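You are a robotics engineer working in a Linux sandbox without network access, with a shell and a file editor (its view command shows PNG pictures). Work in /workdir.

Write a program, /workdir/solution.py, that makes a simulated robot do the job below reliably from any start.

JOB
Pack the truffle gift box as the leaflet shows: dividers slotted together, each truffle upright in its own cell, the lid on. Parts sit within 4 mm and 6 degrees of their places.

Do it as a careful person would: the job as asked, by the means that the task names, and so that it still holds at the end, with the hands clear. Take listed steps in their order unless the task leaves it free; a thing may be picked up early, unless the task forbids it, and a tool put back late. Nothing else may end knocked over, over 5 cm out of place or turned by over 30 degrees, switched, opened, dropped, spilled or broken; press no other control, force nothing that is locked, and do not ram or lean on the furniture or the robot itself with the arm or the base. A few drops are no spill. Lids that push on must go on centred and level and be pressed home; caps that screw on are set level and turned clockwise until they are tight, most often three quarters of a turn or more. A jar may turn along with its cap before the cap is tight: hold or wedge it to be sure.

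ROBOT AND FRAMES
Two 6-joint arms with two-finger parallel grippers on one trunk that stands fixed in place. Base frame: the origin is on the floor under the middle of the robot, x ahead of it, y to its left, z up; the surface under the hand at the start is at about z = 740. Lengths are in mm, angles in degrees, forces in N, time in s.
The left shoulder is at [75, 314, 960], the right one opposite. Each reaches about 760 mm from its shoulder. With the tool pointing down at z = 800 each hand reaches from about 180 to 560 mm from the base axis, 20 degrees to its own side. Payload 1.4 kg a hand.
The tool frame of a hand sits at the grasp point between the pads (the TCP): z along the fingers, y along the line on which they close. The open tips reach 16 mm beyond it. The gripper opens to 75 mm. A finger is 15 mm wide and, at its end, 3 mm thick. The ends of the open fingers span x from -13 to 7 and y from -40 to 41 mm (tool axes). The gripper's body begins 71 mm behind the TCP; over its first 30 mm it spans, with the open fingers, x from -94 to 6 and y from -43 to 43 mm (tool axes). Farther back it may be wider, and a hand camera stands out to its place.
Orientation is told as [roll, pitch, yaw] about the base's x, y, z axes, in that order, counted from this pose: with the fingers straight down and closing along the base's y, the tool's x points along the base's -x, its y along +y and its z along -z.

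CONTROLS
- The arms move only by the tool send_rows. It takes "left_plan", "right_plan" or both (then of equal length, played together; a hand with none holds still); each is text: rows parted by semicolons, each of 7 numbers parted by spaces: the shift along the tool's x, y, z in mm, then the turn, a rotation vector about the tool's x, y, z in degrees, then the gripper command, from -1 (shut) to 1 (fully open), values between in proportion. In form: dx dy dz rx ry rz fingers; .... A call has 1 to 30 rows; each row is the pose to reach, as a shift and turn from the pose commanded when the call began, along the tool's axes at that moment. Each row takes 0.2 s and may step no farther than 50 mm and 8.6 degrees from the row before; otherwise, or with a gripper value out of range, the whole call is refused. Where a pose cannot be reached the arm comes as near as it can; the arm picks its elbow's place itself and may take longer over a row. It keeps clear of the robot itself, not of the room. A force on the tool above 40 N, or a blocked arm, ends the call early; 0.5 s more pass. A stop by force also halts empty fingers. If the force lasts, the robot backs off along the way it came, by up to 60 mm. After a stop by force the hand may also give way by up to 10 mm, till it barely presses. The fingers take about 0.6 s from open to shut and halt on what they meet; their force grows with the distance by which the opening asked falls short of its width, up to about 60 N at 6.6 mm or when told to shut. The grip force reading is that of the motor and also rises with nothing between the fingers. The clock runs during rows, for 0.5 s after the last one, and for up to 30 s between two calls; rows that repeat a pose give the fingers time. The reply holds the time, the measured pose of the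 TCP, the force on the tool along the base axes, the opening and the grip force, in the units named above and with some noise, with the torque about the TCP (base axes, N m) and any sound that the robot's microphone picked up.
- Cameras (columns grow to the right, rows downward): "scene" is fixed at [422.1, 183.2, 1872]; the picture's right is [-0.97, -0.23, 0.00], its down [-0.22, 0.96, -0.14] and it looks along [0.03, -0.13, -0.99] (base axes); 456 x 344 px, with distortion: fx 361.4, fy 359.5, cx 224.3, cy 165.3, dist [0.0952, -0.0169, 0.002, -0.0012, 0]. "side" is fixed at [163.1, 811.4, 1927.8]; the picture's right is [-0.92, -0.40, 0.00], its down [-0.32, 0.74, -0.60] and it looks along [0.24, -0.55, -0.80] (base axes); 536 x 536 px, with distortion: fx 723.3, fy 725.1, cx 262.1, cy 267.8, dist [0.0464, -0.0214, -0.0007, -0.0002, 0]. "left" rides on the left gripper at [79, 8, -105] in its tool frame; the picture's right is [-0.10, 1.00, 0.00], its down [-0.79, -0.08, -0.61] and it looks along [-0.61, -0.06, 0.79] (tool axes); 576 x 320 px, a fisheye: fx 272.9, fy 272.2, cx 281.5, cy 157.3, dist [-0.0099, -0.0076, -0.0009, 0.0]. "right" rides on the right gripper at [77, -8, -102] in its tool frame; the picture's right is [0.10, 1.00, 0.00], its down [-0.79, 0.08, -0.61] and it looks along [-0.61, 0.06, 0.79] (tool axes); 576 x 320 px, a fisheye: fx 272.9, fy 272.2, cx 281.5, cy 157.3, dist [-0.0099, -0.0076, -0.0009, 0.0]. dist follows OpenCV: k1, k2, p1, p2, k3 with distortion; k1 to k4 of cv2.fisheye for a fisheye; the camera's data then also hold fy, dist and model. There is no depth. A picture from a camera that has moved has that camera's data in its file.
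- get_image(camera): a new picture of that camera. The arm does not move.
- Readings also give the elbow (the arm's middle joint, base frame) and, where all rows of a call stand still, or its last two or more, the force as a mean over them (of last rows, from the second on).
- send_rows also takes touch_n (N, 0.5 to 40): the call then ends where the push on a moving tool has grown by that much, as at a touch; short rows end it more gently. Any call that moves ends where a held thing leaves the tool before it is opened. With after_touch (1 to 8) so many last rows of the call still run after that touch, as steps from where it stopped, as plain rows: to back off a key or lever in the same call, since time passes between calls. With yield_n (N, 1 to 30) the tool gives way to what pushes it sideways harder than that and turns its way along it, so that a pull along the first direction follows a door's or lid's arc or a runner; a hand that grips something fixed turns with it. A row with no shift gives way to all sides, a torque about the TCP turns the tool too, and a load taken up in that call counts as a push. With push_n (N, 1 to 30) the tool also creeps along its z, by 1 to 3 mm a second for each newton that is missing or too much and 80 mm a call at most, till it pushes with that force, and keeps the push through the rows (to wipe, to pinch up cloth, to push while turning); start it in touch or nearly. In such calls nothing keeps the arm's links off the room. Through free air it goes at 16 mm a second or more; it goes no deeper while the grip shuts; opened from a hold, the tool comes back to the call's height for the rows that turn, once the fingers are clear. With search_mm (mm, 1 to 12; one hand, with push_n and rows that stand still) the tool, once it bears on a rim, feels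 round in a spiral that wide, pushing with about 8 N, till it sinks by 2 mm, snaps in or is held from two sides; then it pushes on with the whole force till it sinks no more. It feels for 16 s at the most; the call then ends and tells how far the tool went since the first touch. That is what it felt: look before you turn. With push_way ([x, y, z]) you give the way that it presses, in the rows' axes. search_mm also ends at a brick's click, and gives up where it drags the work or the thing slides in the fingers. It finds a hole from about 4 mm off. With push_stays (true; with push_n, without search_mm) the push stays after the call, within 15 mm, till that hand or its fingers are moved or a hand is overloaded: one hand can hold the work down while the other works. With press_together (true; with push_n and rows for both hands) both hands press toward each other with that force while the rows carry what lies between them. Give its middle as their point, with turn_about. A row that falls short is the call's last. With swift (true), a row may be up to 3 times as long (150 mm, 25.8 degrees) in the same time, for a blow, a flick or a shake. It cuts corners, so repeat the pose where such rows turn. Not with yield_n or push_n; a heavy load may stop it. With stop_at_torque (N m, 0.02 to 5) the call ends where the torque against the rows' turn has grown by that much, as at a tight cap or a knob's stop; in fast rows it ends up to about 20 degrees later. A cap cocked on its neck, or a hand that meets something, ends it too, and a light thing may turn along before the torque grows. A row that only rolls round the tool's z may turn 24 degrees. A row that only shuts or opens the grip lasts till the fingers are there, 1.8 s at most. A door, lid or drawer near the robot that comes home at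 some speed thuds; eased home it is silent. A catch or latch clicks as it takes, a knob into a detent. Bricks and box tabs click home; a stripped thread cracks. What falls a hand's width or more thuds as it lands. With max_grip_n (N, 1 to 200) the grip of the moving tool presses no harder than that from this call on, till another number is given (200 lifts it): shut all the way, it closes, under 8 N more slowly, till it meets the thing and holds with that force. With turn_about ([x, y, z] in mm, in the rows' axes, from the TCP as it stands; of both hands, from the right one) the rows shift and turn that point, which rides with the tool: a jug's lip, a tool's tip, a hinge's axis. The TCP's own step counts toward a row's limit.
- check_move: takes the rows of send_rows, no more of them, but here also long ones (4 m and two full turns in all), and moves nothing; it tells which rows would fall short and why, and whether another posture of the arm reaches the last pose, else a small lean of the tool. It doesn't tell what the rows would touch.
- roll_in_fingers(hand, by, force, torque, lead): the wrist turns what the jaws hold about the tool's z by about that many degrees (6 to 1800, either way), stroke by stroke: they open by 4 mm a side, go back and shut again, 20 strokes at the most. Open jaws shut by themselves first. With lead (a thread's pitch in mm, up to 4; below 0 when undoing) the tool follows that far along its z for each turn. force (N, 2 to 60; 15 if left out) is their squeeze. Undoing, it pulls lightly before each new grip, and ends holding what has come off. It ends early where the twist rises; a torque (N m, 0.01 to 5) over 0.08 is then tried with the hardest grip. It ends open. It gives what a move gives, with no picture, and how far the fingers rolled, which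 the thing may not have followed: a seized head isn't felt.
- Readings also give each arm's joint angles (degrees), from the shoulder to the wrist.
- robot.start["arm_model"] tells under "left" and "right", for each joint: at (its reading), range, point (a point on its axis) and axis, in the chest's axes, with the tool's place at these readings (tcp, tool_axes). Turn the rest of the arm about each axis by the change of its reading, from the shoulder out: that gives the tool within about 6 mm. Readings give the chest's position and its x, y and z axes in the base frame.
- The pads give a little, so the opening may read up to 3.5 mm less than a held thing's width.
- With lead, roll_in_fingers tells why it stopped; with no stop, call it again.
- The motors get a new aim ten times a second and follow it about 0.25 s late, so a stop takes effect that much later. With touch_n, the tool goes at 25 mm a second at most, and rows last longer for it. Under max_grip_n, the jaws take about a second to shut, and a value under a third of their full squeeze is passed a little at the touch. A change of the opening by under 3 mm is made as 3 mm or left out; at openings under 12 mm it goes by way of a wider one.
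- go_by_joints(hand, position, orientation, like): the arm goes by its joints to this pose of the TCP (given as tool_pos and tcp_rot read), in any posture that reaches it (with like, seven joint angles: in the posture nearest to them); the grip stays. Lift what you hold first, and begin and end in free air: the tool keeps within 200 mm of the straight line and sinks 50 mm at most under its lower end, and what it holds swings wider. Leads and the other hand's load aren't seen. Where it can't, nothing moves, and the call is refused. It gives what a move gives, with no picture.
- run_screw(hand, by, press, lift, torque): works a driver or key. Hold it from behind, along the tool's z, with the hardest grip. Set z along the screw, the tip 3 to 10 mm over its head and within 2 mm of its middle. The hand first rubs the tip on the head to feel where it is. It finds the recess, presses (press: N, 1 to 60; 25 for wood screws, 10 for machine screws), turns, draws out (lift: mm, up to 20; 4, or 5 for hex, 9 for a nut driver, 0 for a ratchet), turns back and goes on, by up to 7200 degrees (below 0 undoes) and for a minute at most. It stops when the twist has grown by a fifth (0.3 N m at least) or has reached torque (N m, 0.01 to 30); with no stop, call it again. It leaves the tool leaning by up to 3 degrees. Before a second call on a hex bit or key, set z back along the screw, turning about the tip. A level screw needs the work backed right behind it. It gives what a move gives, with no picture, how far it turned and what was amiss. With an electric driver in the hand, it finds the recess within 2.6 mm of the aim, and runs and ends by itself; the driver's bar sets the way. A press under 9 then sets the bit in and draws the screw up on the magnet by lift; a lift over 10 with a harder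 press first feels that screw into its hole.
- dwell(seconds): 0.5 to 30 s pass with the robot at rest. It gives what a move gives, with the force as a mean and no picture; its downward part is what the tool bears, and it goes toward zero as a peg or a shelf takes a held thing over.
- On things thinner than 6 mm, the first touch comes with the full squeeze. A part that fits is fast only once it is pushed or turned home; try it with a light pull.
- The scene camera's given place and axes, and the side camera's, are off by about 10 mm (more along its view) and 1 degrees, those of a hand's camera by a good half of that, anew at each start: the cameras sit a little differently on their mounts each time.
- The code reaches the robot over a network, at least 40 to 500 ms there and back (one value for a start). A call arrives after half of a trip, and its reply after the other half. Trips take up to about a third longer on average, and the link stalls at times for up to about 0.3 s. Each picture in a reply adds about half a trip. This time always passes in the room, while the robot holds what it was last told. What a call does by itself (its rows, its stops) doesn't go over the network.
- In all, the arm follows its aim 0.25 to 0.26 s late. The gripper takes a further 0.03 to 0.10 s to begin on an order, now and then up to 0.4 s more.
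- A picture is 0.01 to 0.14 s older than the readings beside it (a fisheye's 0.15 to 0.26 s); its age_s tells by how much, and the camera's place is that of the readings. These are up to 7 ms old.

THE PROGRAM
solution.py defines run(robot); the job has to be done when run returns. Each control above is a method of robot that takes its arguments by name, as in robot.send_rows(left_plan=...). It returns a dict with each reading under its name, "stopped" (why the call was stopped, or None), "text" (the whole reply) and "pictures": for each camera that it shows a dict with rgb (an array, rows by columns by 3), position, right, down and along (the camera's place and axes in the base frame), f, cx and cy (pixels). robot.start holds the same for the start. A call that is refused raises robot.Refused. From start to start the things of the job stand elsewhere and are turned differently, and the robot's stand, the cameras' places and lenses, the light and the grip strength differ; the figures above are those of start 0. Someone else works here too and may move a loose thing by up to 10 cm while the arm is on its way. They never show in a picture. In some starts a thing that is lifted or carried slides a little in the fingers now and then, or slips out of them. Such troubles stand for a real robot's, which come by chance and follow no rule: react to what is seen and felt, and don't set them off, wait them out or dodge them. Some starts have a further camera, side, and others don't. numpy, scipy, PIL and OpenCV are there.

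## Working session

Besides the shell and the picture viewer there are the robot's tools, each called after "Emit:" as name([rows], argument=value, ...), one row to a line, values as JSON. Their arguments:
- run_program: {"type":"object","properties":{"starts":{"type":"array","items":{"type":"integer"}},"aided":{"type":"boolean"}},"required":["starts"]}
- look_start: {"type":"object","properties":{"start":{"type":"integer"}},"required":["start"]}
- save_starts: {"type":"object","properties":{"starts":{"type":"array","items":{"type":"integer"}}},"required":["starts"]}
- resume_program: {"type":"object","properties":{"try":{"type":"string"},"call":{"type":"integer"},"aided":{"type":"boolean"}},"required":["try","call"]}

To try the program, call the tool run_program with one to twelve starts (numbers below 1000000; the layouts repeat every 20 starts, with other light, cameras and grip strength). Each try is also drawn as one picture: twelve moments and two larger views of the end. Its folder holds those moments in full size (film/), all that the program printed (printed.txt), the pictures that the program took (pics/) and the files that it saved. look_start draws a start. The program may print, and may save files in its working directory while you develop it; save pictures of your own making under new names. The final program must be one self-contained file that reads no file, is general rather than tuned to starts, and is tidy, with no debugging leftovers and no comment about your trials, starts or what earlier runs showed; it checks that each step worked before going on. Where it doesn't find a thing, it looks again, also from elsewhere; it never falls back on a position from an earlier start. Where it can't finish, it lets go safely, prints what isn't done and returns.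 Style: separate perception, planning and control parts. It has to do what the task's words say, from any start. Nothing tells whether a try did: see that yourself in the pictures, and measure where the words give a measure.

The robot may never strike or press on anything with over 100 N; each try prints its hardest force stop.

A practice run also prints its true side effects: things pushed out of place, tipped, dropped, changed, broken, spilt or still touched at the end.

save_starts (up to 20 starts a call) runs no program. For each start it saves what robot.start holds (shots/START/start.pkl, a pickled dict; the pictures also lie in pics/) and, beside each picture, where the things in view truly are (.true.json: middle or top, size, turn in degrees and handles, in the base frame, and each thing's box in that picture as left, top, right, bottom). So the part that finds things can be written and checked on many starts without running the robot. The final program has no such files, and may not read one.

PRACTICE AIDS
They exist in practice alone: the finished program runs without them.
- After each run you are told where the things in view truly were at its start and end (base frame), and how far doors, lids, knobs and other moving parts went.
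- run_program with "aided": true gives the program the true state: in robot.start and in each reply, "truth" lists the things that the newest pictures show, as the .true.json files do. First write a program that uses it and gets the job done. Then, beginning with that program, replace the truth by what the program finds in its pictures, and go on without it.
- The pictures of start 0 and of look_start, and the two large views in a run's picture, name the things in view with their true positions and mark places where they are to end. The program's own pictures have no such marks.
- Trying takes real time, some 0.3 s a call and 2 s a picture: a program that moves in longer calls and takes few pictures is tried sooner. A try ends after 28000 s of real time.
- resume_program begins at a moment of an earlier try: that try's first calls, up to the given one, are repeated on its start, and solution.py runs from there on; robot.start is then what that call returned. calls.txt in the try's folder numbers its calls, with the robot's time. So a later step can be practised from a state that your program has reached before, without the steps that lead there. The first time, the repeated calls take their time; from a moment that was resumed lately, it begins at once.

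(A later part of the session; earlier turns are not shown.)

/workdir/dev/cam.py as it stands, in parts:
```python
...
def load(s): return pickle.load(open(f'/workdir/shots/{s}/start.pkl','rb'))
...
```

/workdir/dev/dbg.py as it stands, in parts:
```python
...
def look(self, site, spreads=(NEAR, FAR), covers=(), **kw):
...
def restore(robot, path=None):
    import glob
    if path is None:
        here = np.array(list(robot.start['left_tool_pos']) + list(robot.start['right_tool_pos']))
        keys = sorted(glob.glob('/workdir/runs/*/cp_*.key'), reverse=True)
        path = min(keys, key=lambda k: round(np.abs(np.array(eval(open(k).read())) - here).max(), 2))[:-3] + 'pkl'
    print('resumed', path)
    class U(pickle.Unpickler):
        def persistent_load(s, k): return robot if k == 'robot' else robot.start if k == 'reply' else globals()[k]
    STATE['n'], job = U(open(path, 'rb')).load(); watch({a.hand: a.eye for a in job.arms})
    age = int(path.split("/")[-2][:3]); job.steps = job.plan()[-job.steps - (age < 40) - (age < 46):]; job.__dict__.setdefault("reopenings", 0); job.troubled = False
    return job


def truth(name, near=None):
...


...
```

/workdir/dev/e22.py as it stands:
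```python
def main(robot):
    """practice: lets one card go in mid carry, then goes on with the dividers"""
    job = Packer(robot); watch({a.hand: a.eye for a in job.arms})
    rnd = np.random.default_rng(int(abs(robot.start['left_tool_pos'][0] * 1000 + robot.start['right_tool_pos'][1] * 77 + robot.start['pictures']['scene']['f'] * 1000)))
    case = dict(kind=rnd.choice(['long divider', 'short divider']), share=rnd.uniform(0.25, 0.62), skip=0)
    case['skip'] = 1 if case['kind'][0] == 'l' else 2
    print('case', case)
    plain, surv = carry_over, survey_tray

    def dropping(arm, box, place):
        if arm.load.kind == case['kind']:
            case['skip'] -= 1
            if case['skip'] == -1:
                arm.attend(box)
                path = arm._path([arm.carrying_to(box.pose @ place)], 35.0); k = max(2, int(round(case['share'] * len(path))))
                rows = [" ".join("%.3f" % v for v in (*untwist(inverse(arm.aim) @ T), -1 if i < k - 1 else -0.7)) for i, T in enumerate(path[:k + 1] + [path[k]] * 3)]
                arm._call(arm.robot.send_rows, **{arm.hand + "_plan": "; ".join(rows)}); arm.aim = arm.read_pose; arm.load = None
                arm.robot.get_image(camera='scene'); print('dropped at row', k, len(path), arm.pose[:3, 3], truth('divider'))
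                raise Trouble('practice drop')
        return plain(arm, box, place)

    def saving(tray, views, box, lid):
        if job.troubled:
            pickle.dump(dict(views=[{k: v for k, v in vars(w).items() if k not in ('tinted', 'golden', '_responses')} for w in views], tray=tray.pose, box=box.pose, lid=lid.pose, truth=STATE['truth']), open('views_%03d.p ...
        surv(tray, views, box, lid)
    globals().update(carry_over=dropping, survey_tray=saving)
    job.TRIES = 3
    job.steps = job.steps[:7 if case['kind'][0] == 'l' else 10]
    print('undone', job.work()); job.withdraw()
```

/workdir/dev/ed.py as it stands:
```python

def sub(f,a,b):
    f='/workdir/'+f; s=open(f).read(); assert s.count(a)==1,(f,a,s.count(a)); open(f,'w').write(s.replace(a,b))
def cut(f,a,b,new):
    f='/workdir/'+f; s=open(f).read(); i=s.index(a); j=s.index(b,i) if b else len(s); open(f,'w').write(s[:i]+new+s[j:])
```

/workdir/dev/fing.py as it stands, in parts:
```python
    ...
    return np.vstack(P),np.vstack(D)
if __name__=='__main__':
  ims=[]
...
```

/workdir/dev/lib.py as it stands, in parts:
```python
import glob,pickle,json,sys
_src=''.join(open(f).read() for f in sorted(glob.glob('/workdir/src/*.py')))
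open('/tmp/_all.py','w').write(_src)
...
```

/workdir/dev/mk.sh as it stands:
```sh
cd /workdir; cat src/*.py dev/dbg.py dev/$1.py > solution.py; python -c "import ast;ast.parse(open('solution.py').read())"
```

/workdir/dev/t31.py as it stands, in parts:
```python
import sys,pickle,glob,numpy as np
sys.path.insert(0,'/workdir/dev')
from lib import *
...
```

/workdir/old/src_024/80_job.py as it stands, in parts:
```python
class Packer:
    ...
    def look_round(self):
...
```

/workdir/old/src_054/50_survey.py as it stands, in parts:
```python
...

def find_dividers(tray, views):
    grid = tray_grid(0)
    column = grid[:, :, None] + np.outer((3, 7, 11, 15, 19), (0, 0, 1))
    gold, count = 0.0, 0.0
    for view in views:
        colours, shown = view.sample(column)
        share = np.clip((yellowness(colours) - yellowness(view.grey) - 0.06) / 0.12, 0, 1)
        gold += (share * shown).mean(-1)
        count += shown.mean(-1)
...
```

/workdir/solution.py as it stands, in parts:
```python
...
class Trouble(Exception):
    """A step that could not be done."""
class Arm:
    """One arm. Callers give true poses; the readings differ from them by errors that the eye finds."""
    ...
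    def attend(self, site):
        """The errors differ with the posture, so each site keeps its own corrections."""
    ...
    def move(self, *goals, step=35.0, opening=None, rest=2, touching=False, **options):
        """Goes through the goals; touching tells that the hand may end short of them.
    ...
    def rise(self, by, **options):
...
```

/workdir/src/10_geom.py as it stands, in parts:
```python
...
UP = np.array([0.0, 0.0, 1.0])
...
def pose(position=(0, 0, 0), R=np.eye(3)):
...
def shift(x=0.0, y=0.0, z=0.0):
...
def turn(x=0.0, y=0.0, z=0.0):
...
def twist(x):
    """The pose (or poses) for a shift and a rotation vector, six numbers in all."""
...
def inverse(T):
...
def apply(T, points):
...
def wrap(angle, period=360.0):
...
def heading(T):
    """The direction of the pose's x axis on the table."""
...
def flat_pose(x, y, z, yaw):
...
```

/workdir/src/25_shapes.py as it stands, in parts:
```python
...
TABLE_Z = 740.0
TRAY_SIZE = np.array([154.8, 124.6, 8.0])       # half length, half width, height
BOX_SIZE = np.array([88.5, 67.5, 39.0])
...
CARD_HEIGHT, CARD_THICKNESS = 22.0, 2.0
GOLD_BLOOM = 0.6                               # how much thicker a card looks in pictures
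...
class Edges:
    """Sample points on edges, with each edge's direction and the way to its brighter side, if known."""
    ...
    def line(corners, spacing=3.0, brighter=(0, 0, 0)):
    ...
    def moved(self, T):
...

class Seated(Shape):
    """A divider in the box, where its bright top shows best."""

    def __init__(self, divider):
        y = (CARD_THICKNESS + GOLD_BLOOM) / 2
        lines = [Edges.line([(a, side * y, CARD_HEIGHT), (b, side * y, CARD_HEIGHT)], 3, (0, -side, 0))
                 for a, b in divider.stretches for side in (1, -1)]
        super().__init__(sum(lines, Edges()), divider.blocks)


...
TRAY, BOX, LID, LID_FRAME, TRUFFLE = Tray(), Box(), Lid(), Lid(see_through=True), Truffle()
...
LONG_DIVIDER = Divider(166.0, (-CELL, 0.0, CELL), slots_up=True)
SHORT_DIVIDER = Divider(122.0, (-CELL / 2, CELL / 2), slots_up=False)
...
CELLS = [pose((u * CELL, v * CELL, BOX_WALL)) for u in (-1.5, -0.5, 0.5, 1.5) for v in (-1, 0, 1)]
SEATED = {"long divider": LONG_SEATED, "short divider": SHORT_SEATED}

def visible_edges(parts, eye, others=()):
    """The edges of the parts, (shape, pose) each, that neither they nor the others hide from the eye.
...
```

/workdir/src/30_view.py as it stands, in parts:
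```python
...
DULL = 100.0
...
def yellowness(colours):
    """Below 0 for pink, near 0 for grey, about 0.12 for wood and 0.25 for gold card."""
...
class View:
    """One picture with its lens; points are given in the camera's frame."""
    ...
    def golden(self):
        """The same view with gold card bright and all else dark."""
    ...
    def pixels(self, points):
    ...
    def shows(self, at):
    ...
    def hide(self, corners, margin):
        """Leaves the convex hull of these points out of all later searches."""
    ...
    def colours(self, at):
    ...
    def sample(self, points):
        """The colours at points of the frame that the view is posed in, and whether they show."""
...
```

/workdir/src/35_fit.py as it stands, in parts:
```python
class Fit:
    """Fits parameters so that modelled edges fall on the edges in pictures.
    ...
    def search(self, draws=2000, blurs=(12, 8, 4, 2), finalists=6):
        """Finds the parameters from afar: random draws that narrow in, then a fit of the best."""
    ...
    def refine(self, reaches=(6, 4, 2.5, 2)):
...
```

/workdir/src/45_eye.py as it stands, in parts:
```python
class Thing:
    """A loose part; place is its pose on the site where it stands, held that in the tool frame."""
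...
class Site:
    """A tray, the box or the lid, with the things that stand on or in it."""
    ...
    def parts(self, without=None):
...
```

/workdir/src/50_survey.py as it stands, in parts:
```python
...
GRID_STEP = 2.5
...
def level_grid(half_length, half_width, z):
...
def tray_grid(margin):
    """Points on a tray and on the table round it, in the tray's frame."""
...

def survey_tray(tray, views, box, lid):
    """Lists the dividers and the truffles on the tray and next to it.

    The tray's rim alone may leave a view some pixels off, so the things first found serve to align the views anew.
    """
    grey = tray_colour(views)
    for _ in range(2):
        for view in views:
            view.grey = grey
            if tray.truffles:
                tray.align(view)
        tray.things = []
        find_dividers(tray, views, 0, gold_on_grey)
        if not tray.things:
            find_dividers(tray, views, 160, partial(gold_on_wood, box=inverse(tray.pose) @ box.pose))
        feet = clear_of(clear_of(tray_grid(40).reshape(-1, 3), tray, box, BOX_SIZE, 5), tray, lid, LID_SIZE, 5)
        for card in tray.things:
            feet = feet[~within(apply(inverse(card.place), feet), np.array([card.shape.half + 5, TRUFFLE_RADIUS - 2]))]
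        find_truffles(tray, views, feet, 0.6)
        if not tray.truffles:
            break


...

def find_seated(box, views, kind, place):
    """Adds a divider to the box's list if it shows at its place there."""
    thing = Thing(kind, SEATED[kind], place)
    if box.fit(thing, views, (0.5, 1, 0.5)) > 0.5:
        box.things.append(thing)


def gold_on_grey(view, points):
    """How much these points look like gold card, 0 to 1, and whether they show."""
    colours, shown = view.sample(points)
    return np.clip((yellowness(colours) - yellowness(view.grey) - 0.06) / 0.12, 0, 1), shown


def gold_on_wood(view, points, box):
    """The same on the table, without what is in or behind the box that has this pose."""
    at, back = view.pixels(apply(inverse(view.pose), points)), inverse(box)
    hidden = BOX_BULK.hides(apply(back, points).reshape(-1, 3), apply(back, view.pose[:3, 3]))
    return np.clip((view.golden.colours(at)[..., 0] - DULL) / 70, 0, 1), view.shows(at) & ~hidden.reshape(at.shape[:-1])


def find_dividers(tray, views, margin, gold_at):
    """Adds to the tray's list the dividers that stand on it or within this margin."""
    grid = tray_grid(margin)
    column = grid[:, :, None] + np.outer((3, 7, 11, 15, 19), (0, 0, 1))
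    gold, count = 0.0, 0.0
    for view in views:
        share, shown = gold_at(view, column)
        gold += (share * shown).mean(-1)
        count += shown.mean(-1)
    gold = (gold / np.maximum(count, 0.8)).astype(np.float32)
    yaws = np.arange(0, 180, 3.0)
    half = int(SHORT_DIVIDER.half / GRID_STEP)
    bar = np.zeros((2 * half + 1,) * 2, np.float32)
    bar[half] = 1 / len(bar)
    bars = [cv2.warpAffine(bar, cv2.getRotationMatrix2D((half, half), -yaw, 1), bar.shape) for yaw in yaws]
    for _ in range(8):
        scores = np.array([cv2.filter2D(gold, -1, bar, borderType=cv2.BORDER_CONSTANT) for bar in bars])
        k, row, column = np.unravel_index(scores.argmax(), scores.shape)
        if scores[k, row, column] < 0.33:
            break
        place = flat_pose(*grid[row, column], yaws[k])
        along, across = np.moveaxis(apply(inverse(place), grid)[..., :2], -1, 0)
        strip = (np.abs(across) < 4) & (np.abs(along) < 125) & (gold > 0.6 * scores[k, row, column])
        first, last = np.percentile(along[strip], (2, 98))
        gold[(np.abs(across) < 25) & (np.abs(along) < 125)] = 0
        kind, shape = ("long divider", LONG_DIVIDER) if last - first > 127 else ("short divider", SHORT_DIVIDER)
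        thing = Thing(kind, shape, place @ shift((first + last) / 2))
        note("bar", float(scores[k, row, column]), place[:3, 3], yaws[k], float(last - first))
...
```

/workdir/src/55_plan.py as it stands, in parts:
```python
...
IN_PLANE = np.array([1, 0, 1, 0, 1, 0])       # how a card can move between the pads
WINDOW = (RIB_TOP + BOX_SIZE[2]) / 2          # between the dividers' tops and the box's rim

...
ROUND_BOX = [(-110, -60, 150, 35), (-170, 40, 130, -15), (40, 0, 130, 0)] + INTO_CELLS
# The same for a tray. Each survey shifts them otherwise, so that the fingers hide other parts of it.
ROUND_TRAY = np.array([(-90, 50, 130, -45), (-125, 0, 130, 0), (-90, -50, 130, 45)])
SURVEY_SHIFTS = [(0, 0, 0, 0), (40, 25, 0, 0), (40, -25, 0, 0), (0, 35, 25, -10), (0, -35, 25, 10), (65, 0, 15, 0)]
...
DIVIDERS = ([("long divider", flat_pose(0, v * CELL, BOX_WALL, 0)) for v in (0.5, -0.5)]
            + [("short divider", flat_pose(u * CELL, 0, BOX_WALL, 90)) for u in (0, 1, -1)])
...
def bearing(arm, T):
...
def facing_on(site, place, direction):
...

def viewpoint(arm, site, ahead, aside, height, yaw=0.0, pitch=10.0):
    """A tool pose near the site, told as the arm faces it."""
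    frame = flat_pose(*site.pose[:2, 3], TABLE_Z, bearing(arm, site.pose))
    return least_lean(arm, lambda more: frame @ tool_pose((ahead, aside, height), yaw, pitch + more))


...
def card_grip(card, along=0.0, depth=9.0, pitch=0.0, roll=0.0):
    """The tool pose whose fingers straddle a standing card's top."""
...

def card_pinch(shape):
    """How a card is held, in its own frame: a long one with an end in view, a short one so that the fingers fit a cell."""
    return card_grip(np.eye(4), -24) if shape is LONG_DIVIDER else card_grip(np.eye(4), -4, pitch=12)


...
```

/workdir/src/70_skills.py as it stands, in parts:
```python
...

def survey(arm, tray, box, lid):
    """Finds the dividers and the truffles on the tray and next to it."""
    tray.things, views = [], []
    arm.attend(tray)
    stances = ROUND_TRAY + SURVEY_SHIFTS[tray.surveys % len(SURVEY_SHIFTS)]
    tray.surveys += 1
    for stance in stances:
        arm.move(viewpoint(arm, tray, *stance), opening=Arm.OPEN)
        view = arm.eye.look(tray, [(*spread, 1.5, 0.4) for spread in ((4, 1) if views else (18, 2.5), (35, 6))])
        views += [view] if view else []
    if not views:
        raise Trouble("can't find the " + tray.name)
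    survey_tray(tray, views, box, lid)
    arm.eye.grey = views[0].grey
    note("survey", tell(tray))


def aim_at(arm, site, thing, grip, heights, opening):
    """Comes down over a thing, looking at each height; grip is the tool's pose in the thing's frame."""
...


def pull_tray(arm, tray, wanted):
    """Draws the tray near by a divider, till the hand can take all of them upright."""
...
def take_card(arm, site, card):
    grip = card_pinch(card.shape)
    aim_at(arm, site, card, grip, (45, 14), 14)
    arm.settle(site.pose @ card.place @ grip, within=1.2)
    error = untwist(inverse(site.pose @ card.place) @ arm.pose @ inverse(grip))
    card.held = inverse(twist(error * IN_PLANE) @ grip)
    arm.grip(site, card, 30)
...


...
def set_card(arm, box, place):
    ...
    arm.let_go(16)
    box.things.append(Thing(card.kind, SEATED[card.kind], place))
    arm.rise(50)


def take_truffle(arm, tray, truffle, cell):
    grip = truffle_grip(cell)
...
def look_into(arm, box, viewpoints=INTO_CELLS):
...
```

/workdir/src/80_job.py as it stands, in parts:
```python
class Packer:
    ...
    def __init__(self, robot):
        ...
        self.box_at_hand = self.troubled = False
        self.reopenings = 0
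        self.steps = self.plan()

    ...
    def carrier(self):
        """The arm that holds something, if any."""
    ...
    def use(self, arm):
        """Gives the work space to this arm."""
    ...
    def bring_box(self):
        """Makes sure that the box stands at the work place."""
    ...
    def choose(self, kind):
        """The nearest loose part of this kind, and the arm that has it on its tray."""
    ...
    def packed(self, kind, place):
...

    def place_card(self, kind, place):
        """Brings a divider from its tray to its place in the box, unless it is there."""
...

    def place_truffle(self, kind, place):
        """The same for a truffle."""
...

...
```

View /tmp/a.png

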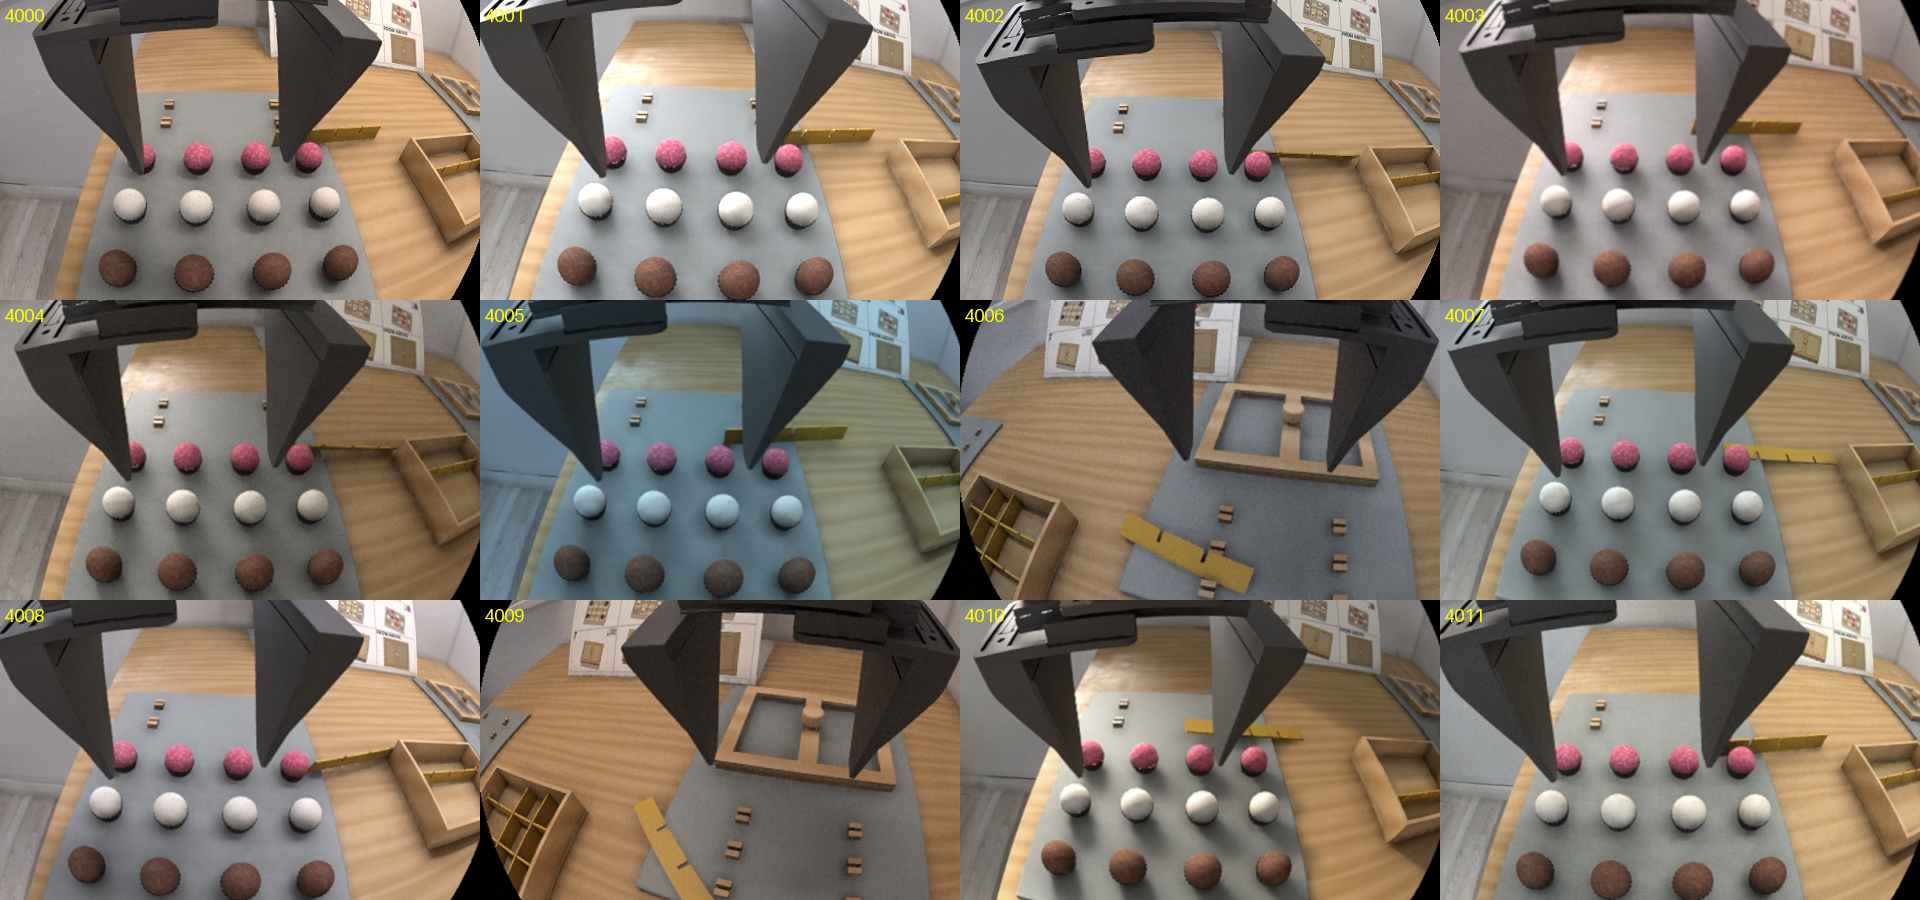

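```bash
cd /workdir && rm -rf src && cp -r old/src_054 src && cat src/10_geom.py | sed -n 14,110p && cat > /tmp/p.py <<'E'
import sys; sys.path.insert(0,'/workdir/dev')
from ed import *
cut('src/50_survey.py','def find_dividers(tray, views):',None,'''def gold_on_grey(view, points):
    """How much these points look like gold card on a tray, 0 to 1."""
    return np.clip((yellowness(view.sample(points)[0]) - yellowness(view.grey) - 0.06) / 0.12, 0, 1)


def gold_anywhere(view, points):
    return np.clip((view.golden.colours(view.pixels(apply(inverse(view.pose), points)))[..., 0] - DULL) / 70, 0, 1)


def gold_map(views, grid, heights, gold_at):
    """How gold it looks at these heights over each point of the grid."""
    columns = grid[:, :, None] + np.outer(heights, UP)
    shown = [view.sample(columns)[1] for view in views]
    gold = sum((gold_at(view, columns) * seen).mean(-1) for view, seen in zip(views, shown))
    return (gold / np.maximum(sum(seen.mean(-1) for seen in shown), 0.8)).astype(np.float32)


def gold_bars(gold, grid, least):
    """The straight gold lines in such a map, the clearest first, as (score, pose of the middle, length)."""
    yaws = np.arange(0, 180, 3.0)
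    half = int(SHORT_DIVIDER.half / GRID_STEP)
    bar = np.zeros((2 * half + 1,) * 2, np.float32)
    bar[half] = 1 / len(bar)
    bars = [cv2.warpAffine(bar, cv2.getRotationMatrix2D((half, half), -yaw, 1), bar.shape) for yaw in yaws]
    for _ in range(8):
        scores = np.array([cv2.filter2D(gold, -1, bar, borderType=cv2.BORDER_CONSTANT) for bar in bars])
        k, row, column = np.unravel_index(scores.argmax(), scores.shape)
        if scores[k, row, column] < least:
            break
        place = flat_pose(*grid[row, column], yaws[k])
        along, across = np.moveaxis(apply(inverse(place), grid)[..., :2], -1, 0)
        strip = (np.abs(across) < 4) & (np.abs(along) < 125) & (gold > 0.6 * scores[k, row, column])
        first, last = np.percentile(along[strip], (2, 98))
        gold[(np.abs(across) < 25) & (np.abs(along) < 125)] = 0
        note("bar", float(scores[k, row, column]), place[:3, 3], yaws[k], float(last - first))
        yield scores[k, row, column], place @ shift((first + last) / 2), last - first


def find_dividers(tray, views):
    """Adds to the tray's list the dividers that stand upright on it."""
    grid = tray_grid(0)
    for score, place, length in gold_bars(gold_map(views, grid, (3, 7, 11, 15, 19), gold_on_grey), grid, 0.33):
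        kind = "long divider" if length > 127 else "short divider"
        thing = Thing(kind, UPRIGHT[kind], place)
        if length > 90 and score + tray.fit(thing, views, (5, 1.5, 1)) > 1:
            tray.things.append(thing)


def hide_cards(views, site, sites):
    """Leaves the dividers listed on these sites out of views that are posed on the site."""
    cards = [(shape, inverse(site.pose) @ other.pose @ T) for other in sites for shape, T in other.parts()
             if not isinstance(shape, Truffle)]
    for view, (shape, T) in product(views, cards):
        low, high = np.add(shape.blocks[0], [[-3], [3]])
        view.hide(apply(inverse(view.pose) @ T, np.array(list(product(*np.linspace(low, high, 4).T)))), 2)


def spot_card(site, views):
    """Roughly where the middle of a dropped card is, on or near the site; None if none shows."""
    half, heights = (TRAY_SIZE[:2] + (40, 170), (5, 12, 19)) if site.shape is TRAY else (BOX_SIZE[:2] + 90, (8, 20, 35, 50))
    grids = [level_grid(*half, z) for z in heights]
    bars = [next(gold_bars(gold_map(views, grid, (-2, 2), gold_anywhere), grid, 0.4), (0, None)) for grid in grids]
    return max(bars, key=lambda bar: bar[0])[1]


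def fit_dropped(views, shape, middle, others):
    """The pose of a card that may stand, lean or lie about there, and how much of its outline the views confirm."""
    def prepared(T, spread):
        foot = shift(z=-CARD_HEIGHT / 2)
        return Fit([(view.golden, visible_edges([(shape, T @ foot)], view.pose[:3, 3], others).moved(inverse(T)),
                     lambda x, back=inverse(view.pose): back @ T @ twist(x)) for view in views], spread, slack=1.75)

    results = []
    for lean in range(-90, 90, 30):
        T = middle @ turn(x=lean)
        T = T @ twist(prepared(T, (15, 6, 6, 12, 4, 4)).search(draws=3000, finalists=4).x)
        for _ in range(2):
            fit = prepared(T, (4, 2, 2, 6, 1.5, 1.5)).refine((4, 3, 2))
            T = T @ twist(fit.x)
        note("dropped", lean, float(fit.quality), float(fit.support), T[:3, 3], heading(T), float(lean_of(T)), fit=fit)
        results.append((fit.support, T @ shift(z=-CARD_HEIGHT / 2)))
    return max(results, key=lambda result: result[0])
''')
sub('src/25_shapes.py','''class Seated(Shape):''','''class Dropped(Divider):
    """A divider that may lean or lie, and so may be seen from any side."""

    def __init__(self, divider):
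        self.half, self.blocks = divider.half, divider.blocks

    def outline(self, eye):
        middle = np.array([0, 0, CARD_HEIGHT / 2])
        half = middle + (self.half, (CARD_THICKNESS + GOLD_BLOOM) / 2, 0)
        edges = Edges()
        for along, other, s, t in product((0, 2), [1], (1, -1), (1, -1)):
            one, two, length = s * np.eye(3)[2 - along], t * np.eye(3)[other], half * np.eye(3)[along]
            corner = middle + half * (one + two)
            if ((eye - corner) @ one > 0) != ((eye - corner) @ two > 0):
                edges += Edges.line([corner - length, corner + length], 4 if along == 0 else 1.5, -one - two)
        return edges


class Seated(Shape):''')
sub('src/25_shapes.py','''SEATED = {''','''UPRIGHT = {"long divider": LONG_DIVIDER, "short divider": SHORT_DIVIDER}
SEATED = {''')
open('/workdir/src/10_geom.py','a').write('''

def lean_of(T):
    """How far the pose is rolled about its own x axis, -90 to 90."""
    return wrap(np.degrees(np.arctan2(T[2, 1], T[2, 2])), 180)
''')
E
python /tmp/p.py; cat > dev/t38.py <<'E'
import sys,glob,pickle,time,os
os.environ['OMP_NUM_THREADS']='1'
src=''.join(open(f).read() for f in sorted(glob.glob('/workdir/src/*.py')))
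exec(src); np.set_printoptions(precision=1,suppress=True)
V='-v' in sys.argv
def note(tag,*a,fit=None):
    if V and tag in('bar','dropped'): print('   ',tag,*['%.2f'%x if isinstance(x,float) else x for x in a])
def job(f):
    out=[]
    r=f.split('/')[-2]; d=pickle.load(open(f,'rb')); short=r[-4:] in('4006','4009')
    if (d['tray'][1,3]<0)!=short: return
    views=[]
    for v in d['views']:
        w=View.__new__(View); w.__dict__.update(v); w._responses={}; views.append(w)
    tray,box=Site('t',TRAY),Site('b',BOX); tray.pose,box.pose=d['tray'],d['box']
    box.things=[Thing(k,SEATED[k],p) for k,p in DIVIDERS[:4 if short else 1]]
    hide_cards(views,tray,[box]); t=time.time()
    m=spot_card(tray,views)
    tr=[l for l in open(os.path.dirname(f)+'/printed.txt') if 'dropped at' in l][0]; tr=[e for e in eval(tr[tr.index('[('):]) if 100<abs(e[1])<270][0]
    if m is None: return (r,f[-7:],'no hint',tr)
    s,T=fit_dropped(views,Dropped(SHORT_DIVIDER if short else LONG_DIVIDER),m,[(TRAY,np.eye(4)),(BOX,inverse(tray.pose)@box.pose)])
    W=tray.pose@T@shift(z=11); H=tray.pose@m
    return '%s %s hint %s %.0f | %.2f %s yaw %.0f lean %.0f pitch %.0f | true %s  %.0fs'%(r[-4:],f[-7:-4],H[:3,3].round(),heading(H),s,W[:3,3].round(),heading(W),lean_of(W),np.degrees(W[2,0]),tr,time.time()-t)
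if __name__=='__main__':
    from multiprocessing import Pool
    fs=sorted(glob.glob('/workdir/runs/055_start%s*/views_*.pkl'%(sys.argv[1] if len(sys.argv)>1 else '')))
    for o in (map(job,fs) if V else Pool(4).map(job,fs)):
        if o: print(o)
E
nproc; python dev/t38.py
```

```text
# ======================================================================

UP = np.array([0.0, 0.0, 1.0])
FINGERS_DOWN = np.diag([-1.0, 1.0, -1.0])
JOINT_AXES = np.eye(3)[[2, 1, 1, 1, 0, 2]]


def rot(vector):
    vector = np.radians(vector)
    return Rotation.from_rotvec(vector.reshape(-1, 3)).as_matrix().reshape(vector.shape + (3,))


def rot_vector(R):
    return np.degrees(Rotation.from_matrix(R).as_rotvec())


def pose(position=(0, 0, 0), R=np.eye(3)):
    T = np.zeros(np.broadcast_shapes(np.shape(position)[:-1], np.shape(R)[:-2]) + (4, 4))
    T[..., :3, :3] = R
    T[..., :3, 3] = position
    T[..., 3, 3] = 1
    return T


def shift(x=0.0, y=0.0, z=0.0):
    return pose((x, y, z))


def turn(x=0.0, y=0.0, z=0.0):
    return pose(R=rot([x, y, z]))


def twist(x):
    """The pose (or poses) for a shift and a rotation vector, six numbers in all."""
    return pose(x[..., :3], rot(x[..., 3:6]))


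def planar(x):
    """The level pose (or poses) for two shifts and a turn."""
    return twist(x[..., :3] @ np.eye(6)[[0, 1, 5]])


def untwist(T):
    return np.concatenate([T[:3, 3], rot_vector(T[:3, :3])])


def inverse(T):
    back = np.swapaxes(T[..., :3, :3], -1, -2)
    return pose(-(back @ T[..., :3, 3:])[..., 0], back)


def apply(T, points):
    points = np.asarray(points, float)
    return rotate(T, points) + (T[..., None, :3, 3] if points.ndim > 1 else T[..., :3, 3])


def difference(a, b):
    """The shift and the rotation vector that lead from pose b to pose a, along their parent's axes."""
    return np.concatenate([a[:3, 3] - b[:3, 3], rot_vector(a[:3, :3] @ b[:3, :3].T)])


def displaced(T, change):
    return pose(T[:3, 3] + change[..., :3], rot(change[..., 3:]) @ T[:3, :3])


def rotate(T, vectors):
    return vectors @ np.swapaxes(T[..., :3, :3], -1, -2)


def unit(v):
    return v / np.maximum(np.linalg.norm(v, axis=-1, keepdims=True), 1e-9)


def wrap(angle, period=360.0):
    return (angle + period / 2) % period - period / 2


def heading(T):
    """The direction of the pose's x axis on the table."""
    return np.degrees(np.arctan2(T[1, 0], T[0, 0]))


def flat_pose(x, y, z, yaw):
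    return pose((x, y, z), rot([0, 0, yaw]))


def tool_pose(position, yaw=0.0, pitch=0.0, roll=0.0):
    """A tool pose whose camera looks along yaw.

    Pitch leans the fingertips away from the camera, roll to its left.
    """
    R = rot([0, 0, yaw]) @ rot([0, -pitch, 0]) @ rot([roll, 0, 0])
    return pose(position, R @ FINGERS_DOWN)


2
4000 121 hint [517. 174. 745.] 94 | 0.94 [502. 196. 755.] yaw 101 lean -4 pitch 6 | true (500, 212, 758, -80, 5)  5s
4000 137 hint [509. 178. 752.] 97 | 0.96 [499. 198. 759.] yaw 101 lean -5 pitch 7 | true (500, 212, 758, -80, 5)  3s
4001 119 hint [497. 190. 752.] 100 | 0.96 [492. 198. 756.] yaw 101 lean -5 pitch 6 | true (494, 191, 757, -80, 4)  5s
4002 121 hint [480. 154. 752.] 87 | 0.86 [465. 156. 767.] yaw 90 lean -52 pitch 5 | true (477, 186, 756, -90, 32)  4s
4002 142 hint [473. 165. 759.] 87 | 0.89 [476. 179. 758.] yaw 88 lean -37 pitch 2 | true (477, 186, 756, -90, 32)  5s
4003 120 hint [519. 215. 752.] 98 | 0.89 [510. 227. 763.] yaw 100 lean -8 pitch 7 | true (513, 219, 759, -82, 6)  5s
4004 120 hint [477. 167. 759.] 87 | 0.91 [481. 179. 757.] yaw 89 lean -38 pitch 1 | true (484, 184, 755, -88, 37)  5s
4004 141 hint [478. 163. 759.] 87 | 0.86 [482. 185. 756.] yaw 87 lean -39 pitch -0 | true (484, 184, 755, -88, 37)  5s
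4005 116 hint [500. 235. 759.] 97 | 0.98 [502. 237. 758.] yaw 97 lean -7 pitch 1 | true (502, 236, 759, -84, 0)  5s
4006 243 hint [ 472. -189.  745.] 71 | 1.00 [ 470. -196.  754.] yaw 76 lean 62 pitch 0 | true (474, -195, 754, -103, 116)  4s
4007 120 hint [483. 181. 745.] 78 | 0.88 [480. 184. 746.] yaw 89 lean 90 pitch 4 | true (482, 186, 747, -90, 90)  5s
4007 141 hint [478. 184. 752.] 78 | 0.83 [481. 183. 746.] yaw 89 lean -89 pitch 4 | true (482, 186, 747, -90, 90)  4s
4008 121 hint [468. 158. 752.] 100 | 0.96 [470. 142. 752.] yaw 101 lean -17 pitch 3 | true (470, 157, 755, -78, 16)  4s
4008 142 hint [468. 157. 752.] 100 | 0.90 [470. 146. 752.] yaw 103 lean -17 pitch 5 | true (470, 157, 755, -78, 16)  5s
4009 245 hint [ 466. -149.  745.] 45 | 1.00 [ 467. -155.  749.] yaw 48 lean 87 pitch 0 | true (470, -168, 749, -132, 90)  5s
4009 283 hint [ 465. -148.  745.] 45 | 1.00 [ 467. -155.  750.] yaw 48 lean 86 pitch -0 | true (470, -168, 749, -132, 90)  5s
4010 128 hint [514. 246. 745.] 81 | 1.00 [504. 250. 754.] yaw 96 lean 90 pitch 9 | true (504, 248, 754, -84, 93)  4s
4010 149 hint [516. 243. 745.] 84 | 1.00 [504. 248. 754.] yaw 96 lean -90 pitch 10 | true (504, 248, 754, -84, 93)  5s
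4011 117 hint [499. 173. 752.] 100 | 0.88 [490. 201. 758.] yaw 100 lean -3 pitch 6 | true (493, 205, 758, -80, 5)  3s
4011 138 hint [497. 180. 752.] 97 | 0.90 [491. 200. 757.] yaw 101 lean -3 pitch 6 | true (493, 205, 758, -80, 5)  3s
```

```bash
cd /workdir && cat > /tmp/p.py <<'E'
import sys; sys.path.insert(0,'/workdir/dev')
from ed import *
import re
sub('src/25_shapes.py','''        for along, other, s, t in product((0, 2), [1], (1, -1), (1, -1)):
            one, two, length = s * np.eye(3)[2 - along], t * np.eye(3)[other], half * np.eye(3)[along]
            corner = middle + half * (one + two)
            if ((eye - corner) @ one > 0) != ((eye - corner) @ two > 0):
                edges += Edges.line([corner - length, corner + length], 4 if along == 0 else 1.5, -one - two)
''','''        for along, s, t in product((0, 2), (1, -1), (1, -1)):
            rim, face, length = s * np.eye(3)[2 - along], t * np.eye(3)[1], half * np.eye(3)[along]
            corner = middle + half * (rim + face)
            if ((eye - corner) @ rim > 0) != ((eye - corner) @ face > 0):
                edges += Edges.line([corner - length, corner + length], 1.5 if along else 4, -rim - face)
''')
# viewpoints by pose
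sub('src/55_plan.py','''def viewpoint(arm, site, ahead, aside, height, yaw=0.0, pitch=10.0):
    """A tool pose near the site, told as the arm faces it."""
    frame = flat_pose(*site.pose[:2, 3], TABLE_Z, bearing(arm, site.pose))
''','''def viewpoint(arm, T, ahead, aside, height, yaw=0.0, pitch=10.0):
    """A tool pose near this place, told as the arm faces it."""
    frame = flat_pose(*T[:2, 3], TABLE_Z, bearing(arm, T))
''')
s=open('/workdir/src/70_skills.py').read(); s,n=re.subn(r'viewpoint\(arm, (\w+), ',r'viewpoint(arm, \1.pose, ',s); print(n); open('/workdir/src/70_skills.py','w').write(s)
cut('src/70_skills.py','def survey(arm, tray, box, lid):','    survey_tray(tray, views','''def look_round(arm, site, stances, spot=np.eye(4)):
    """Views of a spot in the site's frame, posed in that frame."""
    views = []
    arm.attend(site)
    for stance in stances:
        arm.move(viewpoint(arm, site.pose @ spot, *stance), opening=Arm.OPEN)
        view = arm.eye.look(site, [(*spread, 1.5, 0.4) for spread in ((4, 1) if views else (18, 2.5), (35, 6))])
        views += [view] if view else []
    if not views:
        raise Trouble("can't find the " + site.name)
    return views


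def next_stances(tray):
    tray.surveys += 1
    return ROUND_TRAY + SURVEY_SHIFTS[(tray.surveys - 1) % len(SURVEY_SHIFTS)]


def survey(arm, tray, box, lid):
    """Finds the dividers and the truffles on the tray and next to it."""
    tray.things = []
    views = look_round(arm, tray, next_stances(tray))
''')
sub('src/70_skills.py','''def aim_at(arm''','''def seek_card(arm, tray, box, kind):
    """Finds a card that was lost on its way from the tray to the box; returns it and the site that it is near."""
    for site, stances in ((tray, next_stances(tray)), (box, ROUND_BOX)):
        middle = spot_card(site, without_cards(look_round(arm, site, stances), site, (tray, box)))
        if middle is not None:
            views = without_cards(look_round(arm, site, ROUND_CARD, middle), site, (tray, box))
            support, place = fit_dropped(views, Dropped(UPRIGHT[kind]), middle, parts_from(site, (tray, box)))
            note("sought", float(support), (site.pose @ place @ shift(z=11))[:3, 3], heading(site.pose @ place), float(lean_of(place)), truth(kind, site.pose @ place))
            if support > 0.7:
                return site, Thing(kind, UPRIGHT[kind], facing_on(site, place, -45 * arm.side))
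    raise Trouble("can't find the lost " + kind)


def aim_at(arm''')
sub('src/70_skills.py','''    grip = card_pinch(card.shape)
    aim_at(arm, site, card, grip, (45, 14), 14)
''','''    """Takes a standing card. To one that leans the hand leans half as much, and the closing fingers do the rest."""
    lean = lean_of(card.place)
    if abs(lean) > STEEPEST:
        raise Trouble("the %s lies flat, where it can't be taken by its faces" % card.kind)
    grip = card_pinch(card.shape, -lean / 2)
    aim_at(arm, site, card, grip, (45, 14), 14 + abs(lean) / 5)
''')
sub('src/70_skills.py','card.held = inverse(twist(error * IN_PLANE) @ grip)','card.held = inverse(twist(error * IN_PLANE) @ card_pinch(card.shape))')
sub('src/70_skills.py','''    box.things.append(Thing(card.kind, SEATED[card.kind], place))
    arm.rise(50)
''','''    arm.rise(50)
    if not find_seated(box, look_into(arm, box), card.kind, place):
        raise Trouble("the %s isn't in its slots" % card.kind)
''')
sub('src/55_plan.py','''def card_pinch(shape):''','''def card_pinch(shape, roll=0.0):''')
sub('src/55_plan.py','''    return card_grip(np.eye(4), -24) if shape is LONG_DIVIDER else card_grip(np.eye(4), -4, pitch=12)''',
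'''    along, pitch = (-24, 0) if shape is LONG_DIVIDER else (-4, 12)
    return card_grip(np.eye(4), along, pitch=pitch, roll=roll)''')
sub('src/55_plan.py','''WINDOW = (''','''STEEPEST = 56.0                               # how far a card may lean for the fingers to get round its top
WINDOW = (''')
sub('src/55_plan.py','''# The same for a tray.''','''# The same for a dropped card.
ROUND_CARD = [(0, 40, 110, -35), (-40, 0, 110, 0), (0, -40, 110, 35)]
# The same for a tray.''')
cut('src/50_survey.py','def find_seated(','def gold_on_grey','''def find_seated(box, views, kind, place):
    """Adds a divider to the box's list if it shows at its place there."""
    thing = Thing(kind, SEATED[kind], place)
    shows = box.fit(thing, views, (0.5, 1, 0.5)) > 0.5
    if shows:
        box.things.append(Thing(kind, thing.shape, place))
    return shows


''')
cut('src/50_survey.py','def hide_cards(','        low, high','''def parts_from(site, sites):
    """These sites and all on them, as (shape, pose in the first site's frame)."""
    return [(shape, inverse(site.pose) @ other.pose @ T)
            for other in sites for shape, T in [(other.shape, np.eye(4))] + other.parts()]


def without_cards(views, site, sites):
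    """The views, which are posed on the site, with the dividers that these sites list left out."""
    cards = [(shape, T) for shape, T in parts_from(site, sites) if isinstance(shape, (Divider, Seated))]
    for view, (shape, T) in product(views, cards):
''')
sub('src/50_survey.py','''np.linspace(low, high, 4).T)))), 2)
''','''np.linspace(low, high, 4).T)))), 2)
    return views
''')
sub('src/50_survey.py','''"""The pose of a card that may stand, lean or lie about there, and how much of its outline the views confirm."""''','''"""Fits a card that may stand, lean or lie about there; returns how much of it the views confirm, and its pose."""''')
sub('src/50_survey.py','''        results.append((fit.support, T @ shift(z=-CARD_HEIGHT / 2)))''','''        results.append((fit.support, T @ turn(x=180 * (T[2, 2] < 0)) @ shift(z=-CARD_HEIGHT / 2)))''')
cut('src/80_job.py','    def place_card(','    def place_truffle','''    def pick_card(self, kind):
        """Takes up the card that was taken last, if it has gone astray, and otherwise the next one from its tray."""
        if self.taken and self.taken[1].source:
            arm, _, left_on_tray = self.taken
            self.trays[arm].things = left_on_tray
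            take_card(arm, *seek_card(self.use(arm), self.trays[arm], self.box, kind))
        else:
            arm, card = self.choose(kind)
            self.taken = arm, card, [thing for thing in self.trays[arm].things if thing is not card]
            pull_tray(self.use(arm), self.trays[arm], card)
            take_card(arm, self.trays[arm], card)

    def place_card(self, kind, place):
        """Brings a divider from its tray to its place in the box, unless it is there."""
        self.bring_box()
        if self.troubled and not self.carrier and not self.packed(kind, place):
            find_seated(self.box, look_into(self.use(self.left), self.box), kind, place)
        if not self.packed(kind, place):
            if not self.carrier:
                self.pick_card(kind)
            set_card(self.use(self.carrier), self.box, facing_on(self.box, place, -45 * self.carrier.side))
        self.taken = None

''')
sub('src/80_job.py','''        self.reopenings = 0
''','''        self.taken = None   # for the card under way: its arm, itself, and what else stood on its tray
        self.reopenings = 0
''')
E
python /tmp/p.py; python - <<'E'
import sys; sys.path.insert(0,'/workdir/dev')
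from ed import *
cut('dev/e22.py','    def saving(','    job.TRIES','''    def saving(arm, site, stances, spot=np.eye(4)):
        views = surv(arm, site, stances, spot)
        if job.troubled:
            pickle.dump(dict(views=[{k: v for k, v in vars(w).items() if k not in ('tinted', 'golden', '_responses')} for w in views], site=site.name, pose=site.pose, spot=spot, box=job.box.pose, truth=STATE['truth']), open('views_%03d.pkl' % STATE['n'], 'wb'))
        return views
    globals().update(carry_over=dropping, look_round=saving)
''')
sub('dev/e22.py','plain, surv = carry_over, survey_tray','plain, surv = carry_over, look_round')
sub('dev/e22.py',"job.steps = job.steps[:7 if case['kind'][0] == 'l' else 10]","job.steps = job.steps[:10]")
sub('dev/dbg.py','job.__dict__.setdefault("reopenings", 0);','job.__dict__.setdefault("reopenings", 0); job.__dict__.setdefault("taken", None);')
E
sh dev/mk.sh e22; python dev/names.py solution.py | head -1
python - <<'E'
import glob,numpy as np
exec(''.join(open(f).read() for f in sorted(glob.glob('/workdir/src/*.py'))))
# sign check: a card rolled by +30 about x; the hand's z axis should lean half as much the same way
T=turn(x=30); g=T@card_pinch(LONG_DIVIDER,-lean_of(T)/2); print(lean_of(T), T[:3,2].round(2), (-g[:3,2]).round(2))
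E
```

```text
5
undefined [('_s', '<module>')]
30.0 [ 0.   -0.5   0.87] [-0.   -0.26  0.97]
```

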